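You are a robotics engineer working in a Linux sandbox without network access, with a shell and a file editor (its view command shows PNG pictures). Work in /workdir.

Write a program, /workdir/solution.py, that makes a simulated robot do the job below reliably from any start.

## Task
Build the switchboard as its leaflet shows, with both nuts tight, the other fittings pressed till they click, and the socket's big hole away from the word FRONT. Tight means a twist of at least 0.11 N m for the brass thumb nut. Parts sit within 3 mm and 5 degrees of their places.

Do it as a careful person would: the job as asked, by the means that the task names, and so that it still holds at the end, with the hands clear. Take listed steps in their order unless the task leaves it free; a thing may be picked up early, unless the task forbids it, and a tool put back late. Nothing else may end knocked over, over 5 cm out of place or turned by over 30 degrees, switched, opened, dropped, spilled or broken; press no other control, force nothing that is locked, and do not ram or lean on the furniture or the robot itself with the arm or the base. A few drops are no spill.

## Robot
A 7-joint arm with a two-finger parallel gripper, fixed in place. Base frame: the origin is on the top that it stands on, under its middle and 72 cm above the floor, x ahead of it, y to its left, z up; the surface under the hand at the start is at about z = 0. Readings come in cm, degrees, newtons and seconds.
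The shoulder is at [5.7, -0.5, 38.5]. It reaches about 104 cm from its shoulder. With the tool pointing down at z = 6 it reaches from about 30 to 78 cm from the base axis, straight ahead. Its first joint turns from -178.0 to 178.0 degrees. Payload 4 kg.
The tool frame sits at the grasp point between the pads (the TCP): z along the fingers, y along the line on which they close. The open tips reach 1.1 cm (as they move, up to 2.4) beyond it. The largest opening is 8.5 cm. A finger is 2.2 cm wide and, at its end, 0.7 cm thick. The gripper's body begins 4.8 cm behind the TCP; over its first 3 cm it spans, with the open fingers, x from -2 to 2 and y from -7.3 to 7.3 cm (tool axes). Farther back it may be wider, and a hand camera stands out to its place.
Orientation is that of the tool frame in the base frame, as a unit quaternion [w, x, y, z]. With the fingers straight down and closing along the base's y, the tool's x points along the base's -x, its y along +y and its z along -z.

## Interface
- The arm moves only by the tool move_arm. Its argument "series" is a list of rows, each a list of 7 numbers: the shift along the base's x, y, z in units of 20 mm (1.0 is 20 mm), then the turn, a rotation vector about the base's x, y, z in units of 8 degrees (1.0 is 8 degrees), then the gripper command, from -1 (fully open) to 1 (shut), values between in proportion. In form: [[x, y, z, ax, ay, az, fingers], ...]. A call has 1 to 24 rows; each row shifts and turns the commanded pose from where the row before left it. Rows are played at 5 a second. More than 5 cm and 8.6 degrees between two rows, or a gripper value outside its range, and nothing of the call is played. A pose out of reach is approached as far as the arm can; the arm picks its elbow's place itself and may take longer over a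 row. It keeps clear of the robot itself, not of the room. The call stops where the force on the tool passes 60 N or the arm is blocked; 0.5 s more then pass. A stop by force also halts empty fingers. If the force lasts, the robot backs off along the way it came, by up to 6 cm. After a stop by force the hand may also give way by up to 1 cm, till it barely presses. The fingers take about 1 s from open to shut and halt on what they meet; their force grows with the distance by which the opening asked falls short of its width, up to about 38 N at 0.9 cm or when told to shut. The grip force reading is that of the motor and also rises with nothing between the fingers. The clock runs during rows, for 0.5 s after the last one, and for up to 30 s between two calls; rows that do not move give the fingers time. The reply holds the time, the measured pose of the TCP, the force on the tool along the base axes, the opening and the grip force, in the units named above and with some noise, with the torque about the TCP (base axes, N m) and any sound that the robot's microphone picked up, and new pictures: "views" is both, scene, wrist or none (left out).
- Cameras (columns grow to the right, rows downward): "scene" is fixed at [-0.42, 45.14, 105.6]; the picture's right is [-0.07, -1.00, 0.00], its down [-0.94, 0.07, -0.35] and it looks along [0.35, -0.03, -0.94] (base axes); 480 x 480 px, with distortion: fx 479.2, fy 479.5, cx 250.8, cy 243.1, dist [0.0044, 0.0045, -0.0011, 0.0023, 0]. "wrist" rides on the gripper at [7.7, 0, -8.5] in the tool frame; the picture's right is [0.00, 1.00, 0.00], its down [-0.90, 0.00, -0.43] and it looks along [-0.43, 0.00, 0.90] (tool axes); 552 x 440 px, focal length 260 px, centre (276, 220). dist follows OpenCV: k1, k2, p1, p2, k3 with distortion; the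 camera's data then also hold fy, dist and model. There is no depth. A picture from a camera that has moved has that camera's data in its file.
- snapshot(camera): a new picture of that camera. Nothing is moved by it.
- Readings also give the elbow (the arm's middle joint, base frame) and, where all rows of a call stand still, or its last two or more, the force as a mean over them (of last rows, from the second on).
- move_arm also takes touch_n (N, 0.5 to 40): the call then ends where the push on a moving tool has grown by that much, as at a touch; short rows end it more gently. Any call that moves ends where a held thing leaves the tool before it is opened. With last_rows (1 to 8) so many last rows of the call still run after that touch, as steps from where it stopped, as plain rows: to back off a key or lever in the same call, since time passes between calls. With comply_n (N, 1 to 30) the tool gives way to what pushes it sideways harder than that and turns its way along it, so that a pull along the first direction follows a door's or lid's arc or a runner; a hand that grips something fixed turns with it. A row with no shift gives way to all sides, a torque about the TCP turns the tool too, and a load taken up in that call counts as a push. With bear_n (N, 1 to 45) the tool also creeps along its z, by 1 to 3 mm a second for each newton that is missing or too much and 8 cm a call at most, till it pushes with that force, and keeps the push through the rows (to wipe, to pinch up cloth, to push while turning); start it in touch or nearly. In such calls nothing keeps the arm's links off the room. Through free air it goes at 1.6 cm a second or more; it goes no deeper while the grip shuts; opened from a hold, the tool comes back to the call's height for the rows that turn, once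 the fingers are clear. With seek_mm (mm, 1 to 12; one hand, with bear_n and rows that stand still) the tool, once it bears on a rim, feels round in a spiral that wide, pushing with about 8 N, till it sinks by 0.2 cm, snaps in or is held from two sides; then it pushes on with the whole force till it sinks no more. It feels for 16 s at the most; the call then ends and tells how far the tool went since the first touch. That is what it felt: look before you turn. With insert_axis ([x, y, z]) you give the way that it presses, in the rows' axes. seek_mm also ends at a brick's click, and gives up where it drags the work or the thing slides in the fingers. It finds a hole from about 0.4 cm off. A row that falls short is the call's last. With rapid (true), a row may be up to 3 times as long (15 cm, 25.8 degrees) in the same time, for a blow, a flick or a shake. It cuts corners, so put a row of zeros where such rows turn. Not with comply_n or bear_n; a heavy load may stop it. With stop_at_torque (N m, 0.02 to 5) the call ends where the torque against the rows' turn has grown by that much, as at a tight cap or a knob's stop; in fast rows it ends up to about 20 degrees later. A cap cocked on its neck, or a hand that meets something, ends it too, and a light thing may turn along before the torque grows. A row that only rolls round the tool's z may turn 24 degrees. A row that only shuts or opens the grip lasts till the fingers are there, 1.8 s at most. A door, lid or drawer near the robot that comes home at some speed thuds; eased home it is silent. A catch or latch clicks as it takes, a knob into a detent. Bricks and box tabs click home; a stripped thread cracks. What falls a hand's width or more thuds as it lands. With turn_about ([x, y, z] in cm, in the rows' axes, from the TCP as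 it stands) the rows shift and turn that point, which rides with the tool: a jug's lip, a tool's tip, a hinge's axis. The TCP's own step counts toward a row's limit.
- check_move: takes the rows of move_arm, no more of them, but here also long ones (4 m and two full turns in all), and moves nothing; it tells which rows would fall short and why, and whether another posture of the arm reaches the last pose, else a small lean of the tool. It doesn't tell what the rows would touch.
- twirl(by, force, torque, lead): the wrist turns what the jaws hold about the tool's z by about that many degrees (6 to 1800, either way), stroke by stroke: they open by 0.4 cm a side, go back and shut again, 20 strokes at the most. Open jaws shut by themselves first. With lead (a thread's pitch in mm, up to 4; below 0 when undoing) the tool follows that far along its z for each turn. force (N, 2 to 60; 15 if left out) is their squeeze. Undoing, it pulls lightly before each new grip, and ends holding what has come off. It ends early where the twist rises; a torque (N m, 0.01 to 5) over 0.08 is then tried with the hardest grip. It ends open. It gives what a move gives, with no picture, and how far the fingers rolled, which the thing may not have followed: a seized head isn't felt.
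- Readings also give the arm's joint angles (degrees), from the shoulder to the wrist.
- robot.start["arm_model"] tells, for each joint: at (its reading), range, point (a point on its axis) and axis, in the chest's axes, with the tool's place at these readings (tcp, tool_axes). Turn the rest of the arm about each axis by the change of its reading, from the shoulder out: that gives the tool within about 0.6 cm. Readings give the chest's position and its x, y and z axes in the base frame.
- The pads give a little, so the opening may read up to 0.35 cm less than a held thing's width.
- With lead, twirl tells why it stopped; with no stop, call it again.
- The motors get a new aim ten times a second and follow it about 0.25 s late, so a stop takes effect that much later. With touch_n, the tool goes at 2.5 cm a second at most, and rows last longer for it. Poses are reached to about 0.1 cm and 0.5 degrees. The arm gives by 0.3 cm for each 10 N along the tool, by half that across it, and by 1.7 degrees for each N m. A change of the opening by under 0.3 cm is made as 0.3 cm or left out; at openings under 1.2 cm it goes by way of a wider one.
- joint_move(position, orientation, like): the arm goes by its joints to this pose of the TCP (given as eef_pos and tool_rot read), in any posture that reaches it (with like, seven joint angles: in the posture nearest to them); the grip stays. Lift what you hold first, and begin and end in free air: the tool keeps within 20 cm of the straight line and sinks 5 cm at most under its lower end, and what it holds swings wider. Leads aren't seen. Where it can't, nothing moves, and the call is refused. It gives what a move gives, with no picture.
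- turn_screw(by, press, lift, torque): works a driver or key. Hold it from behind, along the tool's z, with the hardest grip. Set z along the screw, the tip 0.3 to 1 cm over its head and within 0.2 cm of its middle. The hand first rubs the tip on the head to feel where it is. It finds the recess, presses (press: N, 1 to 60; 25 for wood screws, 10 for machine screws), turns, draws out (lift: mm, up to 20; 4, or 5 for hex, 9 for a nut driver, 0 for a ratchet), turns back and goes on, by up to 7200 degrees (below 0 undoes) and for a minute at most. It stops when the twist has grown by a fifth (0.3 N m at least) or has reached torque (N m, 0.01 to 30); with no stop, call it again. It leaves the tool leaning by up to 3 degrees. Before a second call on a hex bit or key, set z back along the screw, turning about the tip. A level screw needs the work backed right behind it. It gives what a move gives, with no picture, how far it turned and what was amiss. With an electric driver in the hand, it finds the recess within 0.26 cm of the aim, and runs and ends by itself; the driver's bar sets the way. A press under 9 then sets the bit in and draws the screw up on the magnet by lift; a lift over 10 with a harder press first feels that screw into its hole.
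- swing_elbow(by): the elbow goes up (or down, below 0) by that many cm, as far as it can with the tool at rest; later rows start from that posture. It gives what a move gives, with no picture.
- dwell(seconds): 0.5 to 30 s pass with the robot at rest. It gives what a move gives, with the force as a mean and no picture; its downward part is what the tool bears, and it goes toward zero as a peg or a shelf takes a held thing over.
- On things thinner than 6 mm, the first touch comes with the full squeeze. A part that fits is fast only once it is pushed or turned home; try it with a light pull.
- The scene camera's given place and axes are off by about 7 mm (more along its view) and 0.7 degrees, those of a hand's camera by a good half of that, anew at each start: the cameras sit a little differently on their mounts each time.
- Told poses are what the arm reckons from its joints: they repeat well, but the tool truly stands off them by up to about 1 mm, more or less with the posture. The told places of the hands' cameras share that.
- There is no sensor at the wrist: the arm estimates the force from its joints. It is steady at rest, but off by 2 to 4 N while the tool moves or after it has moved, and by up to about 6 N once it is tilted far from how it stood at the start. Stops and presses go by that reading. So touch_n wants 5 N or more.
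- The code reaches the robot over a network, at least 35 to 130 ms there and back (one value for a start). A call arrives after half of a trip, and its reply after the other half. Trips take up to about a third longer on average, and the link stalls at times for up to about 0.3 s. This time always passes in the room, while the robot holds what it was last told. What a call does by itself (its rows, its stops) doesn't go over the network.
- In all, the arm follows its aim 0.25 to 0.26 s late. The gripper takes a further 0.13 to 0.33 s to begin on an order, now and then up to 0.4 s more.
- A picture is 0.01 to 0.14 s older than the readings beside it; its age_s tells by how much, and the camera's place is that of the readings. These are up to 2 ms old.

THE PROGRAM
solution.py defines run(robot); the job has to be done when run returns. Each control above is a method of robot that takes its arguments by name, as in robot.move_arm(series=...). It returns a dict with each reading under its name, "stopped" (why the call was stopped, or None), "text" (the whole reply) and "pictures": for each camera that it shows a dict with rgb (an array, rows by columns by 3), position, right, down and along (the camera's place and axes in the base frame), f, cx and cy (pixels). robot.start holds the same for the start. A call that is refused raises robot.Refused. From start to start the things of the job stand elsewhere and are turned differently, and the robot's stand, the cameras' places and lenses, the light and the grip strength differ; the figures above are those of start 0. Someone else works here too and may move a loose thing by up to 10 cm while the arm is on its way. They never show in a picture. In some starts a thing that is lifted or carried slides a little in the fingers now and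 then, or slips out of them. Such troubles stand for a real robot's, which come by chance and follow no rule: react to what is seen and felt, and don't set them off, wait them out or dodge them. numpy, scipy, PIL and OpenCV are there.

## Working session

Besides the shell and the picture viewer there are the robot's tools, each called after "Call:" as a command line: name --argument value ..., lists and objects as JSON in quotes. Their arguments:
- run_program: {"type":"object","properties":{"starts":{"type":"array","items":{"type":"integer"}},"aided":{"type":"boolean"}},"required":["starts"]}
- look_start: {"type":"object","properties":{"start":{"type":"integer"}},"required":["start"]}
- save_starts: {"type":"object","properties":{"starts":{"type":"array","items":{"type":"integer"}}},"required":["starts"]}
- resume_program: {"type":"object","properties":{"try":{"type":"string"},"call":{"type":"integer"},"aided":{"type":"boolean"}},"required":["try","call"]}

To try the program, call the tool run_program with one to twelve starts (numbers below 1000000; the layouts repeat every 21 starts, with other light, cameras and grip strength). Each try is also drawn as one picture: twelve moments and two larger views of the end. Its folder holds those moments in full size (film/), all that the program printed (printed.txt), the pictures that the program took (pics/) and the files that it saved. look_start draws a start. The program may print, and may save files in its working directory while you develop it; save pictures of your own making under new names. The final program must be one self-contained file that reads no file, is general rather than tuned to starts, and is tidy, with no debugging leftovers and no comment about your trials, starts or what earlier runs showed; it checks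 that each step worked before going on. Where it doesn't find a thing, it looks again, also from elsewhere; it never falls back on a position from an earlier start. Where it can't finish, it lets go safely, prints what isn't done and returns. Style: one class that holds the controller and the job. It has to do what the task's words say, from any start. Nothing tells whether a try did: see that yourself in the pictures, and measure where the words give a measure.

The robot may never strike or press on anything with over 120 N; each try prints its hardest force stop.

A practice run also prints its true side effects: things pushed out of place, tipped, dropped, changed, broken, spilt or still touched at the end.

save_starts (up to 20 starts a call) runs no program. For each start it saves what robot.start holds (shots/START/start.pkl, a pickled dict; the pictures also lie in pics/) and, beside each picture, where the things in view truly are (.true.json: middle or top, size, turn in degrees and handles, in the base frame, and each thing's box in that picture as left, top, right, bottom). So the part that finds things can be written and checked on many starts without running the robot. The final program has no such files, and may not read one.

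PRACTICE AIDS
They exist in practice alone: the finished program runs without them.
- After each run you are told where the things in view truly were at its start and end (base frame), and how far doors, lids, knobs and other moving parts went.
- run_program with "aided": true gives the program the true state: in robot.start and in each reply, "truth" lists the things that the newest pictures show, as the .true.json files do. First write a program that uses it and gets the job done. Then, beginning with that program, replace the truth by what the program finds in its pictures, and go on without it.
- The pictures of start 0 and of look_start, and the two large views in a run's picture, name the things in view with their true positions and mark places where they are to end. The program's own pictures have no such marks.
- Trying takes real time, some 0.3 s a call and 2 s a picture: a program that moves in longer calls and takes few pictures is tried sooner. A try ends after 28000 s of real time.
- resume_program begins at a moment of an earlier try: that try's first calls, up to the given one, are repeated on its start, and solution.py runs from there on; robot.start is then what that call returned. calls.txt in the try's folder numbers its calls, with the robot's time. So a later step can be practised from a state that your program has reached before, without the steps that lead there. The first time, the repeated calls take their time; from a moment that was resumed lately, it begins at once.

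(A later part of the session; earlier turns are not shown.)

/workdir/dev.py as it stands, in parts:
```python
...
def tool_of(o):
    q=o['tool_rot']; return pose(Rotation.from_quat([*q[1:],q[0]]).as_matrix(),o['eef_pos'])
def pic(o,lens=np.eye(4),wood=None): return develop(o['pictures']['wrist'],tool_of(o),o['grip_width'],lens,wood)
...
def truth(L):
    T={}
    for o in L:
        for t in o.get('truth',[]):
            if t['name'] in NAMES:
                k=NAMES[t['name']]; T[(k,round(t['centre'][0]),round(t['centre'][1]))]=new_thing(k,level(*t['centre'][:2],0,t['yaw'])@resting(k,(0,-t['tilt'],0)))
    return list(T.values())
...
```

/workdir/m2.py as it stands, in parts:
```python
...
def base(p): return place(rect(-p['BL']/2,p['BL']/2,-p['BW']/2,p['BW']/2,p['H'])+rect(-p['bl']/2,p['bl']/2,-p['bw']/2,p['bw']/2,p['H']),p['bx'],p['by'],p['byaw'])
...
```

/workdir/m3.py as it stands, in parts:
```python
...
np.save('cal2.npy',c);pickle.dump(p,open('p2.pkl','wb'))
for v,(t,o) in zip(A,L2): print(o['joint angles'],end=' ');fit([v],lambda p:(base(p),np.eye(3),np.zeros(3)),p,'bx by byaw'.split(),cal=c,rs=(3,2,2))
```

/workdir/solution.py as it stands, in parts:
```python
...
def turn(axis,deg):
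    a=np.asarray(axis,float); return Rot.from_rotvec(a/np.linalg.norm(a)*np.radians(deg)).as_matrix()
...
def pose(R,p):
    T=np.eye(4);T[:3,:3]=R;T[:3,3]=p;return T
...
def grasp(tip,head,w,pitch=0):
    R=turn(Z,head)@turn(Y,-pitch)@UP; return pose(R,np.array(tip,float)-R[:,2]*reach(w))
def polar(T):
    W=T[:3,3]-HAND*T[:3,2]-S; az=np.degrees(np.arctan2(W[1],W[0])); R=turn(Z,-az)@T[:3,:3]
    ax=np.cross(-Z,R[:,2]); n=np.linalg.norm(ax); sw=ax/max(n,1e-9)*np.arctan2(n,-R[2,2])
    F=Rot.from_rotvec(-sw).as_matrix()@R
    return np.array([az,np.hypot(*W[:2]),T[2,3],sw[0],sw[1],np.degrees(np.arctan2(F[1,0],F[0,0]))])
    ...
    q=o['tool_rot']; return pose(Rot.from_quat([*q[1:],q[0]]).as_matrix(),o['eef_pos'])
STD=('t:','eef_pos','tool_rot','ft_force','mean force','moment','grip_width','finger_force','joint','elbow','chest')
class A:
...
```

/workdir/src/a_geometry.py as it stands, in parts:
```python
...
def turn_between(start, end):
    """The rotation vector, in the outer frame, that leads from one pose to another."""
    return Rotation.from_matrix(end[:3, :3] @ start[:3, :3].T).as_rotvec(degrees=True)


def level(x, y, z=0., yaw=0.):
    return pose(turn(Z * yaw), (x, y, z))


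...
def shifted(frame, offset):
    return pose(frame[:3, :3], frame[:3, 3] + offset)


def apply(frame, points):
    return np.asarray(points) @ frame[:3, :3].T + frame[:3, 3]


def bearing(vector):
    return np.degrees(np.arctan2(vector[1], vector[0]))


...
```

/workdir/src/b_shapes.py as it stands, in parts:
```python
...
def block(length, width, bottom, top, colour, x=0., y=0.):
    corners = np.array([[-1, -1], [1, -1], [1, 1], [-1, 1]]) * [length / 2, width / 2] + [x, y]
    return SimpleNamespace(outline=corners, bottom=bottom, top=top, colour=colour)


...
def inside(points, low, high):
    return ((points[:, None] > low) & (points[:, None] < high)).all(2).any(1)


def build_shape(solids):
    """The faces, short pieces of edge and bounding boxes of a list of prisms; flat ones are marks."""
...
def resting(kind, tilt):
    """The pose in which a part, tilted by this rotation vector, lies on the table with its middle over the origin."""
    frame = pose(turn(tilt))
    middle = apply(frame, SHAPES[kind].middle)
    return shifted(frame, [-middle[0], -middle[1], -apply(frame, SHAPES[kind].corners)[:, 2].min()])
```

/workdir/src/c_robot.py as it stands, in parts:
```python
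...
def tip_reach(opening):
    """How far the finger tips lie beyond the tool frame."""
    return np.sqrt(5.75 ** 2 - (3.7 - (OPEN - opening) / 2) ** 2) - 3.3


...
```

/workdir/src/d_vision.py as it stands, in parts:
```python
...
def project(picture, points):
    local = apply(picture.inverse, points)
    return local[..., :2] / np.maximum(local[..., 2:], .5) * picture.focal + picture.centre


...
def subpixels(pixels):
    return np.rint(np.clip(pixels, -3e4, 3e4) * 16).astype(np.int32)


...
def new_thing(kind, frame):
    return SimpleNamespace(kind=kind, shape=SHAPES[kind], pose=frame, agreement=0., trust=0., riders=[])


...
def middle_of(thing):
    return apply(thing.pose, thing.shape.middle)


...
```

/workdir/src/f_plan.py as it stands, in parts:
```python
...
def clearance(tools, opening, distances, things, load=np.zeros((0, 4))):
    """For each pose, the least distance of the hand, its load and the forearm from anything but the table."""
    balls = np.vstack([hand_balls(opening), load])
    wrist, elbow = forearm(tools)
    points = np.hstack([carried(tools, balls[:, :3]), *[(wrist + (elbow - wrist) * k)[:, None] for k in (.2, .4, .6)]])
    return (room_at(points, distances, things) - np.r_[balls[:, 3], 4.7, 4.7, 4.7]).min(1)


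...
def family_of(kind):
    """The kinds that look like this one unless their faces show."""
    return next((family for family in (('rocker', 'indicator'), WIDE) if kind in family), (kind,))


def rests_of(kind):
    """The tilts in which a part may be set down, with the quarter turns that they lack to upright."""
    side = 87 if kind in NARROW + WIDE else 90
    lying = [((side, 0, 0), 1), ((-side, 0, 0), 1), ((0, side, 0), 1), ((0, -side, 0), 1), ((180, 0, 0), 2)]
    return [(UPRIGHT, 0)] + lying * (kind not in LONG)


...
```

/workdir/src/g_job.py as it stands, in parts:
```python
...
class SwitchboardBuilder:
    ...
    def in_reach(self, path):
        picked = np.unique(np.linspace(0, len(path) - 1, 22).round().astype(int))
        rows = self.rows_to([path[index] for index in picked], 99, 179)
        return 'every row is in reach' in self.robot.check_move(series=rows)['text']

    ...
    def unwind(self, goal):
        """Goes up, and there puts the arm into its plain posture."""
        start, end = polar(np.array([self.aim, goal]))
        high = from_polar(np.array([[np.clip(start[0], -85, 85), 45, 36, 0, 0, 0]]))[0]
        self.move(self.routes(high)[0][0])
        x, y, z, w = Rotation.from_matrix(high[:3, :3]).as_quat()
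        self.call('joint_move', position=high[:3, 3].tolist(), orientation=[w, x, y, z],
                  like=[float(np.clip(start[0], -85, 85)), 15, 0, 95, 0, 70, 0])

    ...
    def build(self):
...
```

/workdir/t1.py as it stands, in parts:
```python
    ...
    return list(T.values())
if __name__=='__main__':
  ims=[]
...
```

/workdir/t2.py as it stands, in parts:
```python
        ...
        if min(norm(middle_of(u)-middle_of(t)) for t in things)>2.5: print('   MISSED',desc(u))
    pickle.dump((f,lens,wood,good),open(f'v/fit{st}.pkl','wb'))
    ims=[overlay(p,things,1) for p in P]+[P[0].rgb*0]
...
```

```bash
        costs = (np.maximum(strain(tools), strain(starts)) + [abs(grasp.pitch) / 6 + abs(grasp.skew) for grasp in grasps]
                 + norm((polar(starts) - polar(self.aim[None]))[:, 3:], axis=1) / 30)
        costs[(costs > 50 + costs.min()) | (table_room(tools, OPEN) < .6) | (strain(tools) >= 50)] = np.inf
        onward = rest_costs(part.kind, holds, OPEN).min(1)
        for index in np.flatnonzero(costs < np.inf):
            grasp = grasps[index]
            if grasp.final:
                cost = self.seat_costs(part.kind, self.seats(part.kind, x, grasp.hold), grasp.opening).min()
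                grasp.final = cost < 50
                onward[index] = cost if grasp.final else onward[index]
        costs += onward
        best = None
        for index in np.argsort(costs)[:150]:
            if costs[index] == np.inf or (best and costs[index] >= best.cost):
                break
            grasp = grasps[index]
            room = self.room(np.array([backed_off(grasp.tool, gap) for gap in (0, 2, 4.5, STAND_OFF)]), grasp.opening,
                             but or part).min()
            grasp.cost = costs[index] + squeeze_cost(room) + 150 * (room < -.2)
            if not best or grasp.cost < best.cost:
                best = grasp
        return best

    def fetch(self, kind, x):
        """Ends with a part of a kind held so that it can be fitted."""
        for _ in range(14):
            if not self.candidates(kind):
                self.search(kind)
            part = self.candidates(kind)[0]
            grasp = self.plan_grasp(part, x)
            if not grasp:
                raise RuntimeError(f'the {kind} is out of reach')
            self.opening = grasp.opening
            self.travel(backed_off(grasp.tool), then=[grasp.tool], look=True)
            part = self.recognise(part)
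            if not any(part is other for other in self.candidates(kind)):
                continue
            grasp = self.plan_grasp(part, x)
            if grasp and within(self.aim, backed_off(grasp.tool), 3.5, 25) and self.take(part, grasp):
                if grasp.final:
                    return
                self.set_down(x)
        raise RuntimeError(f'the {kind} could not be taken')

    def take(self, part, grasp):
        """Closes the fingers on a part and lifts it; tells whether they hold what was expected."""
        self.opening = grasp.opening
        self.move([backed_off(grasp.tool, 5)], step=2.5)
        if not self.move([grasp.tool], step=.5, touch_n=10) and not within(self.tool, grasp.tool, .3, 3):
            raise RuntimeError(f'the fingers met something on the way to the {part.kind}')
        self.set_fingers(0)
        width = self.reply['grip_width']
        across = (part.kind == 'regulator' and grasp.final and self.module_widths
                  and width > np.median(self.module_widths) + .055)
        if across or not -.4 < width - grasp.width < .25:
            part.pose = part.pose @ level(0, 0, 0, 90 * bool(across))
            self.let_go(grasp.opening)
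            return False
        if part.kind in NARROW and grasp.final:
            self.module_widths.append(width)
        error = inv(self.tool) @ grasp.tool
        grasp.hold = shifted(grasp.hold, error[:3, 3] * [1, 0, 1])
        self.loose.remove(part)
        self.held, self.grasp = part, grasp
        self.move([shifted(self.aim, 3 * Z)], step=1.5)
        return True

    def let_go(self, opening):
        """Opens the fingers and draws them back."""
        self.held = None
        self.set_fingers(opening)
        self.move([shifted(backed_off(self.aim, 4), 1.5 * Z)], step=2)

    def plan_set_down(self, x):
        """Where to set the held part down: on bare table, upright if it can be, and so that it is easy to take again."""
        part, hold, opening = self.held, self.grasp.hold, opening_for(self.grasp.width)
        spots = np.array([SHOULDER * [1, 1, 0] + turn(Z * azimuth) @ X * radius
                          for radius in range(30, 68, 5) for azimuth in range(-90, 91, 5)])
        room = room_at(spots + 2 * Z, self.distances, self.scenery() + self.blocks)
        costs = (norm(spots - middle_of(part), axis=1) + norm(spots - middle_of(self.base), axis=1)) / 12
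        costs += 3 * np.maximum(9 - room, 0)
        chosen = [index for index in np.argsort(costs) if room[index] > 3.5][:60 if part.kind in LONG else 25]
        rest_cost = rest_costs(part.kind, hold[None], opening)[0]
        tilt, quarters = rests_of(part.kind)[rest_cost.argmin()]
        frames = np.array([level(*spots[index], yaw) @ resting(part.kind, tilt)
                           for index in chosen for yaw in range(0, 360, 20)])
        tools = frames @ inv(hold)
        starts = np.array([backed_off(tool, 5) for tool in tools])
        room = np.minimum(self.room(tools, opening, load=part_balls(part, hold)), self.room(starts, opening))
        costs = (np.repeat(costs[chosen], 18) + np.maximum(strain(tools), strain(starts)) + squeeze_cost(room, 2.5)
                 + norm((polar(tools) - polar(self.aim[None]))[:, 3:], axis=1) / 40)
        options = []
        for index in np.argsort(costs)[:12]:
            onward = self.plan_grasp(new_thing(part.kind, frames[index]), x)
            options.append((costs[index] + (onward.cost if onward else 999), index))
            if onward and onward.cost < 100 * quarters + 20 + 12 * (quarters > 0):
                break
        return tools[min(options)[1]]

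    def set_down(self, x):
        part = self.held
        for _ in range(3):
            place = self.plan_set_down(x)
            self.travel(shifted(place, 2.5 * Z), then=[place, backed_off(place, 5)])
            self.move([shifted(place, -.1 * Z)], step=.4, touch_n=7)
            if (self.tool - place)[2, 3] < 1.2:
                break
            self.blocks.append(new_thing('socket', level(*middle_of(part)[:2])))
            self.move([shifted(self.aim, 3 * Z)], step=1.5)
        part.pose = place @ self.grasp.hold
        self.loose.append(part)
        self.let_go(opening_for(self.grasp.width))

    # ----- Fitting

    def measure_hold(self, picture):
        """Measures how the part sits in the fingers; tells whether it could."""
        guesses = []
        for slide, pitch in product((0, .4, .9), (0, 9, -9)):
            pivot = self.tool @ pose(position=Z * (tip_reach(self.grasp.width) - .4))
            guess = new_thing(self.held.kind, pivot @ pose(turn(Y * pitch), Z * slide) @ inv(pivot) @ self.held.pose)
            fit_edges([picture], [guess], HOLD_SPREAD, axes=self.tool[:3, :3], reaches=(5, 3, 2))
            guesses.append(guess)
            if guesses[0].agreement > .55:
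                break
        best = max(guesses, key=lambda guess: guess.agreement + .08 * (guess is guesses[0]))
        self.held.pose, self.grasp.hold = best.pose, inv(self.tool) @ best.pose
        return best.agreement > .2

    def line_up(self, kind, x):
        """Brings the held part over its place, by what the camera shows of both; returns the tool's pose at home."""
        way = HANDLING[kind]
        lift = Z * (way.hover - way.seat)
        seats = self.seats(kind, x, self.grasp.hold)
        choice = (self.seat_costs(kind, seats, self.grasp.opening)
                  + np.abs(polar(seats)[:, 5] - polar(self.aim[None])[0, 5]) / 40).argmin()
        seat = seats[choice]
        self.travel(shifted(seat, lift), then=[seat], look=True)
        for _ in range(4):
            picture = self.picture()
            if not self.measure_hold(picture):
                raise RuntimeError(f'the {kind} has shifted in the fingers')
            if not self.follow_assembly([picture]):
                self.find_assembly(picture)
            seats = self.seats(kind, x, self.grasp.hold)
            seat = min(seats, key=lambda seat: difference(seat, self.tool)[1])
            if -seat[2, 2] < np.cos(np.radians(way.lean + 14)):
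                raise RuntimeError(f'the {kind} has turned in the fingers')
            if within(self.tool, shifted(seat, lift), .5, 2.5):
                return seat
            if within(self.tool, shifted(seat, lift), 2, 30):
                self.move([shifted(seat, lift)], step=1.2, look=True)
            else:
                self.travel(shifted(seat, lift), then=[seat], look=True)
        raise RuntimeError(f'the {kind} could not be lined up')

    def find_assembly(self, picture):
        """Finds the base after it has been moved, and carries over what is on it."""
        self.move([shifted(self.aim, 14 * Z)], look=True)
        pictures, before = [self.picture()], self.base.pose
        guesses = [new_thing('base', before @ level(x, y, 0, yaw))
                   for x, y, yaw in product(range(-8, 9, 8), range(-8, 9, 8), range(-30, 31, 5))]
        masks = [unexplained(pictures[0], [self.held] if self.held else [])]
        best = max((match(pictures, masks, guesses[k:k + 13], 5)[0] for k in range(0, len(guesses), 13)),
                   key=lambda guess: guess.score)
        for root in filter(None, (self.base, self.grid)):
            move_thing(root, best.pose @ inv(before))
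        if not (self.follow_assembly(pictures) and self.follow_assembly(pictures)):
            raise RuntimeError('the base is not where it was')

    def insert(self, kind, seat):
        """Lowers the part into its place, feeling for it if it meets the rim."""
        way = HANDLING[kind]
        gap = way.mouth - way.seat
        above = shifted(seat, Z * (gap + .35))
        if kind == 'terminal':
            self.move([shifted(seat, Z * (self.tool - seat)[2, 3])], step=1.2)
            if not self.move([above], step=.5, touch_n=10):
                raise RuntimeError('something is in the way of the terminal block')
        self.settle(above)
        self.move([shifted(self.aim, -Z * (gap + .5))], step=.25, touch_n=7)
        if (self.tool - seat)[2, 3] > gap - .2:
            self.move([self.aim], rest=2, bear_n=10, seek_mm=3, insert_axis=[0, 0, -1])
        if (self.tool - seat)[2, 3] > gap - .2:
            self.move([shifted(self.aim, Z * (way.hover - way.mouth))], step=.8)
            return False
        return True

    def push(self, force, depth):
        """Pushes down till the force is there, then eases off."""
        start = self.aim
        self.move([shifted(start, -Z * depth)], step=.15, touch_n=force)
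        reached = self.tool
        self.move([shifted(reached, Z * .05)], rest=1)
        return reached

    def press_home(self, kind, seat):
        """Presses a part till it clicks: first in the grip, then with the finger tips on top of it."""
        way, part = HANDLING[kind], self.held
        if not self.clicked:
            self.push(20, (self.tool - seat)[2, 3] + 1.3)
        home = seat @ self.grasp.hold
        self.let_go(self.grasp.width + 1.2)
        part.pose = home
        top = part.shape.size[2] if kind != 'regulator' else 3.6
        axes = seat[:3, :3]
        contact = pose(axes, apply(home, Z * (top + 1.1 * abs(axes[2, 0]))) - axes[:, 2] * tip_reach(way.presser))
        for force in (30, 40):
            if self.clicked:
                return True
            self.opening = way.presser
            self.move([shifted(contact, Z * 3.4)], rest=4)
            self.move([shifted(contact, -Z * .1)], step=.4, touch_n=6)
            self.push(force, (self.tool - contact)[2, 3] + 2)
            self.move([shifted(contact, Z * 4)], step=1.5)
        return self.clicked

    def tighten(self, seat):
        """Lets the nut sit on its stud, and twirls it down till it is tight."""
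        middle = apply(self.tool @ self.grasp.hold, [0, 0, 0])
        self.held = None
        self.set_fingers(self.grasp.width + .9)
        axes = tool_axes(bearing(seat[:3, 0]))
        self.settle(pose(axes, middle + Z * (.2 + tip_reach(self.grasp.width))))
        for _ in range(5):
            self.call('twirl', by=1800, force=15, lead=.7, torque=.2)
            if self.reply['stopped']:
                break
        tight = 'rose to the torque' in (self.reply['stopped'] or '')
        sunk = middle[2] + .2 + tip_reach(self.grasp.width) - self.tool[2, 3]
        self.let_go(self.grasp.width + 1.2)
        return tight and sunk > .2

    def fit(self, kind, x):
        """Fits the held part and adds it to the assembly."""
        part = self.held
        self.clicked = False
        for _ in range(3):
            seat = self.line_up(kind, x)
            if self.insert(kind, seat):
                break
        else:
            raise RuntimeError(f'the {kind} does not go in')
        if kind == 'grid':
            if (self.tool - seat)[2, 3] > .3:
                raise RuntimeError('the grid does not go down')
            self.let_go(self.grasp.width + 1.2)
            self.grid = part
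            part.pose = self.base.pose @ level(0, 0, RIM)
            return
        if not (self.tighten(seat) if kind == 'nut' else self.press_home(kind, seat)):
            self.last_seen = part
            raise RuntimeError(f'the {kind} is not fast')
        if kind == 'nut':
            part.pose = self.base.pose @ level(x, 0, GRID_TOP)
        (self.base if kind in ('terminal', 'nut') else self.grid).riders.append(part)

    # ----- The job

    def free_hand(self, x=0):
        """Lifts the hand out of whatever it was doing, and sets down what it holds."""
        self.move([shifted(backed_off(self.aim, 0 if self.held else 3), 3 * Z)], step=.5, touch_n=25)
        if self.held:
            self.set_down(x)

    def complete(self, kind, x):
        for attempt in range(8):
            try:
                if attempt:
                    self.free_hand(x)
                self.fetch(kind, x)
                self.fit(kind, x)
                return
            except (RuntimeError, self.robot.Refused) as error:
                print(f'Setback: {error}.')
        raise RuntimeError(f'the {kind} could not be fitted')

    def withdraw(self):
        try:
            self.free_hand()
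            azimuth = np.clip(polar(self.aim[None])[0, 0], -80, 80)
            self.travel(from_polar(np.array([[azimuth, 42, 28, 0, 0, 0]]))[0])
        except (RuntimeError, self.robot.Refused) as error:
            print(f'The hand could not be parked: {error}.')

    def build(self):
        try:
            self.survey()
            while self.steps:
                self.complete(*self.steps[0])
                self.steps.pop(0)
            print('The switchboard is built.')
        except (RuntimeError, self.robot.Refused) as error:
            print(f'Stopped, as {error}. Not fitted: {", ".join(kind for kind, _ in self.steps)}.')
        self.withdraw()


def run(robot):
    SwitchboardBuilder(robot).build()
E
python3 - <<'E'
s=open('/workdir/src/d_vision.py').read()
s=s.replace("        rgb=rgb, wood=wood,","        shot=shot, rgb=rgb, wood=wood,")
open('/workdir/src/d_vision.py','w').write(s)
s=open('/workdir/src/e_search.py').read()
s=s.replace("    return max(finalists, key=lambda guess: guess.score * (guess.agreement + 1.))\n\n","    return max(finalists, key=merit)\n")
s=s.replace("def identify(","def merit(thing):\n    return thing.score * (thing.agreement + 1)\n\n\ndef identify(")
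open('/workdir/src/e_search.py','w').write(s)
s=open('/workdir/src/d_vision.py').read()
s=s.replace("merit = peak","appeal = peak").replace("merit.argmax","appeal.argmax").replace("merit.max","appeal.max")
open('/workdir/src/d_vision.py','w').write(s)
s=open('/workdir/src/e_search.py').read()
s=s.replace("for merit, index in near[:count] if merit >","for worth, index in near[:count] if worth >")
open('/workdir/src/e_search.py','w').write(s)
s=open('/workdir/dev.py').read()
s=s.replace("'abcdef'","'abcdefg'")
open('/workdir/dev.py','w').write(s)
E
python3 -c "from dev import *"
```

```text
(no output)
```

```bash
cd /workdir && cat > tracer.py <<'E'

# ----- development tracing (not part of the final program)
import pickle as _pickle, time as _time, traceback as _tb
np.set_printoptions(precision=2, suppress=True, linewidth=200)
_STD = ('t:', 'eef_pos', 'tool_rot', 'ft_force', 'mean force', 'moment', 'grip_width', 'finger_force', 'joint', 'elbow', 'chest', 'truth')
def _d(v):
    if isinstance(v, SimpleNamespace) and hasattr(v, 'kind'):
        R = v.pose[:3, :3]
        return f"{v.kind}{middle_of(v)} y{bearing(R[:, 0]) if abs(R[2, 2]) > .7 else bearing(R[:, 2]):.1f} up{R[2, 2]:.2f} ag{v.agreement:.2f} tr{v.trust:.2f}"
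    if isinstance(v, SimpleNamespace) and hasattr(v, 'skew'):
        return f"grasp{polar(v.tool[None])[0].round(0)} fin{int(v.final)} p{v.pitch} sk{v.skew} w{v.width:.1f} c{v.cost:.0f}"
    if isinstance(v, np.ndarray) and v.shape == (4, 4): return f"P{v[:3, 3]}{polar(v[None])[0, 3:].round(0)}"
    if isinstance(v, SimpleNamespace): return 'pic'
    if isinstance(v, list): return f'[{len(v)}]'
    return str(v)
class _Robot:
    def __init__(s, robot, out):
        s.r, s.start, s.Refused, s.n, s.out, s.log = robot, robot.start, robot.Refused, 0, out, []
    def __getattr__(s, name):
        def f(**k):
            o = getattr(s.r, name)(**k); s.n += 1
            s.log.append((name, k, {a: ({c: {d: e for d, e in p.items() if d != 'rgb'} for c, p in b.items()} if a == 'pictures' else b) for a, b in o.items()}))
            extra = ' | '.join(l for l in o['text'].split('\n') if not l.startswith(_STD))
            if name == 'check_move':
                if 'every row' not in extra: s.out(f'  #{s.n} check {extra[:230]}')
            elif extra or set(k) - {'series', 'views'}:
                s.out(f"  #{s.n} {name[:5]} {dict((a, b) for a, b in k.items() if a in ('touch_n', 'seek_mm'))} z{o['eef_pos'][2]} F{o['ft_force']} w{o['grip_width']} {extra.replace('the commanded pose now lies on the row', '')[:200]}")
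            return o
        return f
class Traced(SwitchboardBuilder):
    def __init__(s, robot):
        s.lines = []; s.depth = 0
        super().__init__(_Robot(robot, s.say))
    def say(s, text): s.lines.append(text)
    def dump(s):
        open('trace.txt', 'w').write('\n'.join(s.lines) + '\n'); _pickle.dump(s.robot.log, open('calls.pkl', 'wb'))
def _wrap(name, extra=None):
    inner = getattr(SwitchboardBuilder, name)
    def f(s, *a, **k):
        if name == 'plan_grasp' and s.held: return inner(s, *a, **k)
        if name == 'complete': s.say(f'===== {a} t={s.reply["t"]}')
        try: r = inner(s, *a, **k)
        except RuntimeError as e:
            if not hasattr(e, 'told'): s.say(f'!! #{s.robot.n} t{s.reply["t"]:.0f} {name}: {e}'); e.told = 1
            raise
        s.say(f'#{s.robot.n} t{s.reply["t"]:.0f} {name}({", ".join(map(_d, a)) if name not in ("plan_grasp", "take", "insert", "press_home", "recognise", "travel") else ""}) -> {_d(r)} {extra(s, *a) if extra else ""}')
        if name == 'complete': s.dump()
        return r
    setattr(Traced, name, f)
def _hold(s, *a):
    h = s.grasp.hold; return f'{h[:3, 3]} rot{np.degrees(h[:3, 2] * [1, 1, 0])}'
for _n, _e in dict(complete=None, plan_grasp=None, recognise=None, take=lambda s, *a: f"w{s.reply['grip_width']} " + (_hold(s) if s.held else ''),
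                   plan_set_down=None, search=None, unwind=None, find_assembly=None, tighten=None, press_home=None,
                   travel=lambda s, *a: f"{_d(s.tool)} q{np.round(s.reply['joint angles']).astype(int)}",
                   settle=lambda s, g: f'err{(s.tool - g)[:3, 3]}{turn_between(g, s.tool)}',
                   insert=lambda s, k, seat: f'left{(s.tool - seat)[:3, 3]}', push=None,
                   measure_hold=lambda s, *a: _hold(s) + f' {_d(s.held)}',
                   follow_assembly=lambda s, *a: _d(s.base) + (' ' + _d(s.grid) if s.grid else ''),
                   calibrate=lambda s, *a: f'{s.lens[:3, 3]} {turn_between(np.eye(4), s.lens)}',
                   take_stock=lambda s, *a: '\n    ' + '\n    '.join([_d(p) for p in s.loose] + ['hint ' + _d(p) for p in s.hints[:6]])).items():
    _wrap(_n, _e)
def run(robot):
    b = Traced(robot)
    b.steps = [s for s in b.steps if not ONLY or s[0] in ONLY]
    if ONLY:
        b.missing = lambda kind: sum(st[0] in family_of(kind) for st in b.steps + [s for s in LEAFLET if s[0] not in ONLY]) - sum(p.kind in family_of(kind) for p in b.loose)
    try: b.build()
    except Exception: print(_tb.format_exc()[-1500:]); b.say(_tb.format_exc())
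    print('t', b.reply['t'], 'calls', b.robot.n); b.dump()
E
cat > build.py <<'E'
"""python3 build.py [final | kinds...]"""
import os,sys
s=''.join(open('/workdir/src/'+f).read() for f in sorted(os.listdir('/workdir/src')) if f.endswith('.py'))
if sys.argv[1:]!=['final']: s+=f'\nONLY = {sys.argv[1:]!r}\n'+open('/workdir/tracer.py').read()
open('/workdir/solution.py','w').write(s); compile(s,'solution.py','exec'); print(len(s.split('\n')),'lines')
E
cat > mock.py <<'E'
from dev import *
import json
ONLY=[]
exec(open('/workdir/tracer.py').read())
MEAN={c:LOOKS[LOOKS[:,0]==c][0,2:5] for c in range(ANY)}; MEAN[ANY]=np.array([.1,-.03,-.1])
def rgb_of(t): g=t[0]; return np.clip(np.exp([g+t[1],g,g-t[2]])-6,0,255)
class Mock:
    Refused=ValueError
    def __init__(s,st,events=()):
        f,s.lens,s.wood,good=pickle.load(open(f'v/fit{st}.pkl','rb')); s.L=pickle.load(open(f,'rb')); s.things=truth(s.L)
        s.T=tool_of(s.L[0]); s.cmd=s.T.copy(); s.w=OPEN; s.t=0; s.held=None; s.start=s.L[0]; s.base=[t for t in s.things if t.kind=='base'][0]
        s.pics=0; s.cpu=time.process_time(); s.comp=0; s.events=list(events); s.rng=np.random.default_rng(1); s.lifts=0; s.warn=[]
    def render(s):
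        k=1.5; cam=s.T@pose(np.array([[0,1,0],[-.9023,0,-.4311],[-.4311,0,.9023]]).T,CAMERA)
        P=SimpleNamespace(inverse=inv(cam@s.lens),focal=260*k,centre=np.array([276,220])*k-.5); H,W=int(440*k),int(552*k)
        im=np.tile(rgb_of(s.wood).astype(np.float32),(H,W,1)); zb=np.zeros((H,W),np.float32)
        extra=new_thing('nut',s.base.pose); extra.shape=build_shape([block(.3,.8,1.2,1.2,DARK,x,-3.4) for x in np.linspace(-1.2,1.2,6)])
        for t in s.things+[extra]:
            sh=t.shape; C=apply(P.inverse@t.pose,sh.corners); px=project(P,apply(t.pose,sh.corners)); N=sh.normals@(P.inverse@t.pose)[:3,:3].T; Nw=sh.normals@t.pose[:3,:3].T
            for i in range(len(N)):
                a,b=sh.face_start[i:i+2]; d=N[i]@C[a]
                if d>=0 or C[a:b,2].min()<1: continue
                lo=np.clip(np.floor(px[a:b].min(0)).astype(int),0,[W,H]); hi=np.clip(np.ceil(px[a:b].max(0)).astype(int)+1,0,[W,H])
                if (hi<=lo).any(): continue
                m=cv2.fillConvexPoly(np.zeros((hi-lo)[::-1],np.uint8),subpixels(px[a:b]-lo),255,cv2.LINE_8,4)>127
                iz=(N[i,0]*(np.arange(lo[0],hi[0])-P.centre[0])/P.focal+(N[i,1]*(np.arange(lo[1],hi[1])-P.centre[1])/P.focal)[:,None]+N[i,2])/d*(1+1e-4*sh.face_owner[i])
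                sl=np.s_[lo[1]:hi[1],lo[0]:hi[0]]; m&=iz>zb[sl]; zb[sl][m]=iz[m]
                im[sl][m]=rgb_of(s.wood+MEAN[sh.colours[sh.face_owner[i]]]+[.1+.45*(Nw[i,2]-1)+.12*Nw[i,0]+.06*Nw[i,1]-.3*(t.kind=='base' and sh.face_owner[i]==1),0,0])
        im=cv2.resize(cv2.GaussianBlur(im,(0,0),.8),(552,440),interpolation=cv2.INTER_AREA)
        return dict(rgb=np.clip(im,0,255).astype(np.uint8),position=cam[:3,3],right=cam[:3,0],down=cam[:3,1],along=cam[:3,2],f=260,cx=276,cy=220)
    def reply(s,stopped=None,text='',views=None):
        q=Rotation.from_matrix(s.T[:3,:3]).as_quat(); s.t+=.6
        o=dict(t=round(s.t,1),eef_pos=s.T[:3,3].round(2).tolist(),tool_rot=[q[3],*q[:3]],grip_width=round(s.w,2),stopped=stopped,text=text,ft_force='',pictures={'wrist':s.render()} if views else {}); o['joint angles']=[0]
        s.pics+=bool(views); s.cpu=time.process_time(); return o
    def tick(s): d=time.process_time()-s.cpu; s.t+=d; s.comp+=d
    def step(s,T,r): return pose(turn(np.array(r[3:6])*8)@T[:3,:3],T[:3,3]+np.array(r[:3])*2)
    def check_move(s,series):
        s.tick(); T=s.cmd; ok=True; assert len(series)<=24
        for r in series: T=s.step(T,r); ok&=24.3<norm(T[:3,3]-HAND*T[:3,2]-SHOULDER)<73.3
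        s.cpu=time.process_time(); return dict(text='every row is in reach' if ok else 'falls short')
    def support(s,t):
        loc=inv(s.base.pose)@t.pose
        if abs(loc[1,3])<3 and abs(loc[0,3])<14:
            near=min(np.hypot(loc[0,3]-x,loc[1,3]) for k,x in LEAFLET if k==t.kind)
            return (HANDLING[t.kind].seat if near<.15 else HANDLING[t.kind].mouth),near<.15
        return 0,False
    def settle(s,t):
        z,_=s.support(t)
        if z: t.pose[2,3]=z; return
        best=max((resting(t.kind,r) for r,_ in rests_of(t.kind)),key=lambda R:R[2,:3]@t.pose[2,:3]); D=t.pose[:3,:3]@best[:3,:3].T
        t.pose=level(*middle_of(t)[:2],0,bearing(D[:,0]))@best
    def fingers(s,g):
        w=OPEN/2*(1-g)
        if s.held and w>s.w+.1: s.settle(s.held); s.held=None
        if s.held: return
        if w<s.w-.01:
            for t in s.things:
                if t.kind=='base' or norm(middle_of(t)-s.T[:3,3])>16 or getattr(t,'fast',0): continue
                G=np.array(list(product(np.linspace(-1.1,1.1,7),np.arange(-s.w/2,s.w/2,.02),tip_reach(2.5)-np.array([.1,.3,.6,1,2])))); loc=apply(inv(t.pose)@s.T,G)
                hit=inside(loc,t.shape.low,t.shape.high) if t.kind not in ROUND else (norm(loc[:,:2],axis=1)<t.shape.size[0]/2)&(loc[:,2]>0)&(loc[:,2]<t.shape.size[2])
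                if hit.any():
                    h=inv(s.T)@t.pose; ys=G[hit,1]; width=np.ptp(ys)+.02
                    if t.kind not in ROUND:
                        i=np.abs(h[1,:3]).argmax(); v=np.cross(h[:3,i]*np.sign(h[1,i]),Y); c=np.array([0,(ys.max()+ys.min())/2,tip_reach(width)-.5])
                        if norm(v)>.05: width=t.shape.size[i]
                        h=pose(position=c)@pose(turn(np.degrees(v)))@pose(position=-c)@h
                    h[1,3]-=(ys.max()+ys.min())/2; s.held,s.hold,s.w=t,h,width-.02; t.pose=s.T@h; s.lifts+=1; s.carry=0; return
        s.w=w
    def move_arm(s,series,views=None,touch_n=None,bear_n=None,**k):
        s.tick(); assert 1<=len(series)<=24; text=''; stopped=None
        for r in series:
            assert norm(r[:3])<=2.5 and norm(r[3:6])*8<=8.6 and -1<=r[6]<=1,r
            s.t+=max(.2,norm(r[:3])*2/2.5 if touch_n else 0)+(.6 if abs(OPEN/2*(1-r[6])-s.w)>.3 and not s.held and not any(r[:6]) else 0); s.cmd=s.step(s.cmd,r); s.T=s.cmd.copy(); s.fingers(r[6])
            if s.held:
                t=s.held; t.pose=s.T@s.hold; z,ok=s.support(t); pen=z-apply(t.pose,t.shape.corners)[:,2].min(); s.carry+=norm(r[:3])*2
                if ('slip',s.lifts) in s.events and s.carry>10:
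                    t.pose=pose(Rotation.random(random_state=s.lifts).as_matrix() if t.kind not in LONG else t.pose[:3,:3],t.pose[:3,3]); s.settle(t); s.held=None; s.w=0; stopped='the held thing left the tool'; break
                if pen>0:
                    s.T[2,3]+=pen; t.pose=s.T@s.hold
                    if not touch_n and pen>.3: s.warn.append(f'pen {t.kind} {pen:.2f}')
                    if touch_n and pen*22>touch_n:
                        stopped='touch'; s.cmd=s.T.copy()
                        if touch_n>=20 and ok: text='heard: snap'; t.fast=1
                        break
            if any(r[:6]):
                room=clearance(s.T[None],s.w,np.full((401,401,len(HEIGHTS)-1),99.,np.float32),[t for t in s.things if t is not s.held and t.pose[2,3]<3 and t.kind not in('base','grid','cover','terminal') and norm(middle_of(t)-s.T[:3,3])>4])[0]
                if room<-.2: s.warn.append(f'hit {s.T[:3,3]} {room:.1f}')
        if views and ('move',s.pics) in s.events:
            t=min(s.things,key=lambda t:norm(middle_of(t)-s.T[:3,3]) if t is not s.held else 99); t.pose=level(*middle_of(t)[:2]+[-4,6],0,25)@level(*-middle_of(t)[:2])@t.pose; s.warn.append('moved '+t.kind)
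        return s.reply(stopped,text,views)
    def twirl(s,**k):
        s.tick(); s.t+=160; t=min((t for t in s.things if t.kind=='nut'),key=lambda t:norm(t.pose[:3,3]-s.T[:3,3])); t.pose[2,3]=6.4; t.fast=1; s.cmd=s.T=shifted(s.T,-.45*Z)
        return s.reply('the twist at the wrist rose to the torque asked for')
    def joint_move(s,position,orientation,like): s.t+=4; s.warn.append('joint_move'); return s.reply()
class Test(Traced):
    k=0
    def picture(s):
        s.k+=1
        if s.k<=8: return pic(s.robot.r.L[s.k],s.lens,s.wood)
        return super().picture()
    def update_map(s,pictures):
        if not hasattr(s,'P0'): s.P0=pictures[:8]
        super().update_map(s.P0)
if __name__=='__main__':
  for a in sys.argv[1:]:
    st,*ev=a.split(','); m=Mock(st,[({'s':'slip','m':'move'}[e[0]],int(e[1:])) for e in ev]); b=Test(m)
    try: b.build()
    except Exception: print(_tb.format_exc())
    open(f'v/trace{st}.txt','w').write('\n'.join(b.lines)); pickle.dump(b.free,open(f'v/free{st}.pkl','wb'))
    print('==',a,f't {m.t:.0f} compute {m.comp:.0f} calls {b.robot.n} pics {m.pics} lifts {m.lifts}',m.warn[:6],[t.kind for t in m.things if t.kind not in('base','grid') and not getattr(t,'fast',0)],flush=True)
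E
time python3 mock.py 1; head -70 v/trace1.txt | cut -c1-200
```

```text
Traceback (most recent call last):
  File "/workdir/mock.py", line 107, in <module>
    try: b.build()
         ~~~~~~~^^
  File "<string>", line 1561, in build
  File "<string>", line 42, in f
  File "<string>", line 1542, in complete
  File "<string>", line 1306, in fetch
  File "<string>", line 42, in f
  File "<string>", line 1231, in recognise
  File "<string>", line 741, in identify
  File "<string>", line 700, in poses_to_try
TypeError: can't multiply sequence by non-int of type 'numpy.bool'

== 1 t 52 compute 15 calls 15 pics 11 lifts 0 [] ['terminal', 'nut', 'nut', 'rocker', 'rocker', 'rocker', 'regulator', 'indicator', 'socket', 'charger', 'cover', 'knob']
#9 t22 calibrate([8], (5, 4, 3, 2)) -> None [-0.3   0.1   0.16] [-0.34  0.12  0.09]
#11 t30 travel() -> None P[33.94 28.67 14.48][ 0. -0. 14.] q[0]
#13 t36 travel() -> None P[24.21 32.48 14.47][  -0.    0. -151.] q[0]
#13 t36 follow_assembly([2]) -> True base[31.2  30.09  3.72] y92.0 up1.00 ag0.89 tr1.26
#13 t36 calibrate([10], (4, 3, 2, 2)) -> None [-0.31  0.22  0.14] [-0.08  0.23  0.21]
#13 t36 take_stock([8], [ 6.    0.   38.48], 95) -> None 
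    grid[18.76 30.11  0.35] y-99.1 up1.00 ag0.76 tr1.06
    cover[40.78 29.95  0.64] y89.9 up1.00 ag0.74 tr1.23
    knob[31.43 77.39  0.75] y-1.1 up1.00 ag0.60 tr1.18
    socket[28.19 60.31  1.78] y-176.4 up1.00 ag0.59 tr1.15
    indicator[44.21 10.17  1.13] y-65.9 up0.05 ag0.64 tr1.15
    nut[19.03 47.79  0.45] y0.5 up1.00 ag0.56 tr1.14
    rocker[13.99 62.23  1.13] y-48.9 up0.05 ag0.56 tr1.11
    rocker[23.44  6.36  1.13] y-154.2 up0.05 ag0.56 tr1.11
    rocker[26.14 50.66  1.12] y134.8 up0.05 ag0.55 tr1.11
    terminal[35.1  50.84  0.75] y133.9 up1.00 ag0.52 tr1.09
    charger[17.04 70.98  1.13] y172.4 up0.05 ag0.53 tr1.07
    regulator[44.54 68.59  2.34] y-177.2 up1.00 ag0.47 tr1.03
    hint rocker[ 22.37 -43.05   1.91] y93.2 up1.00 ag0.28 tr0.42
    hint nut[-62.15  56.97   0.45] y-0.0 up1.00 ag0.07 tr0.40
    hint nut[-63.25  60.01   0.45] y0.1 up1.00 ag0.09 tr0.37
    hint nut[-59.84  63.75   0.45] y0.1 up1.00 ag0.09 tr0.36
    hint nut[-46.38  57.44   0.45] y0.0 up1.00 ag0.10 tr0.24
    hint nut[13.3  12.06  0.45] y-0.1 up1.00 ag0.36 tr0.23
===== ('terminal', 0) t=35.7
#13 t36 plan_grasp() -> grasp[ 60.  59.   3.  -0.  -0. -16.] fin1 p0 sk0 w5.4 c6 
#15 t52 travel() -> None P[35.1  50.84  9.74][ -0.  -0. -16.] q[0]
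real	0m20.906s
user	0m17.595s
sys	0m1.163s
```

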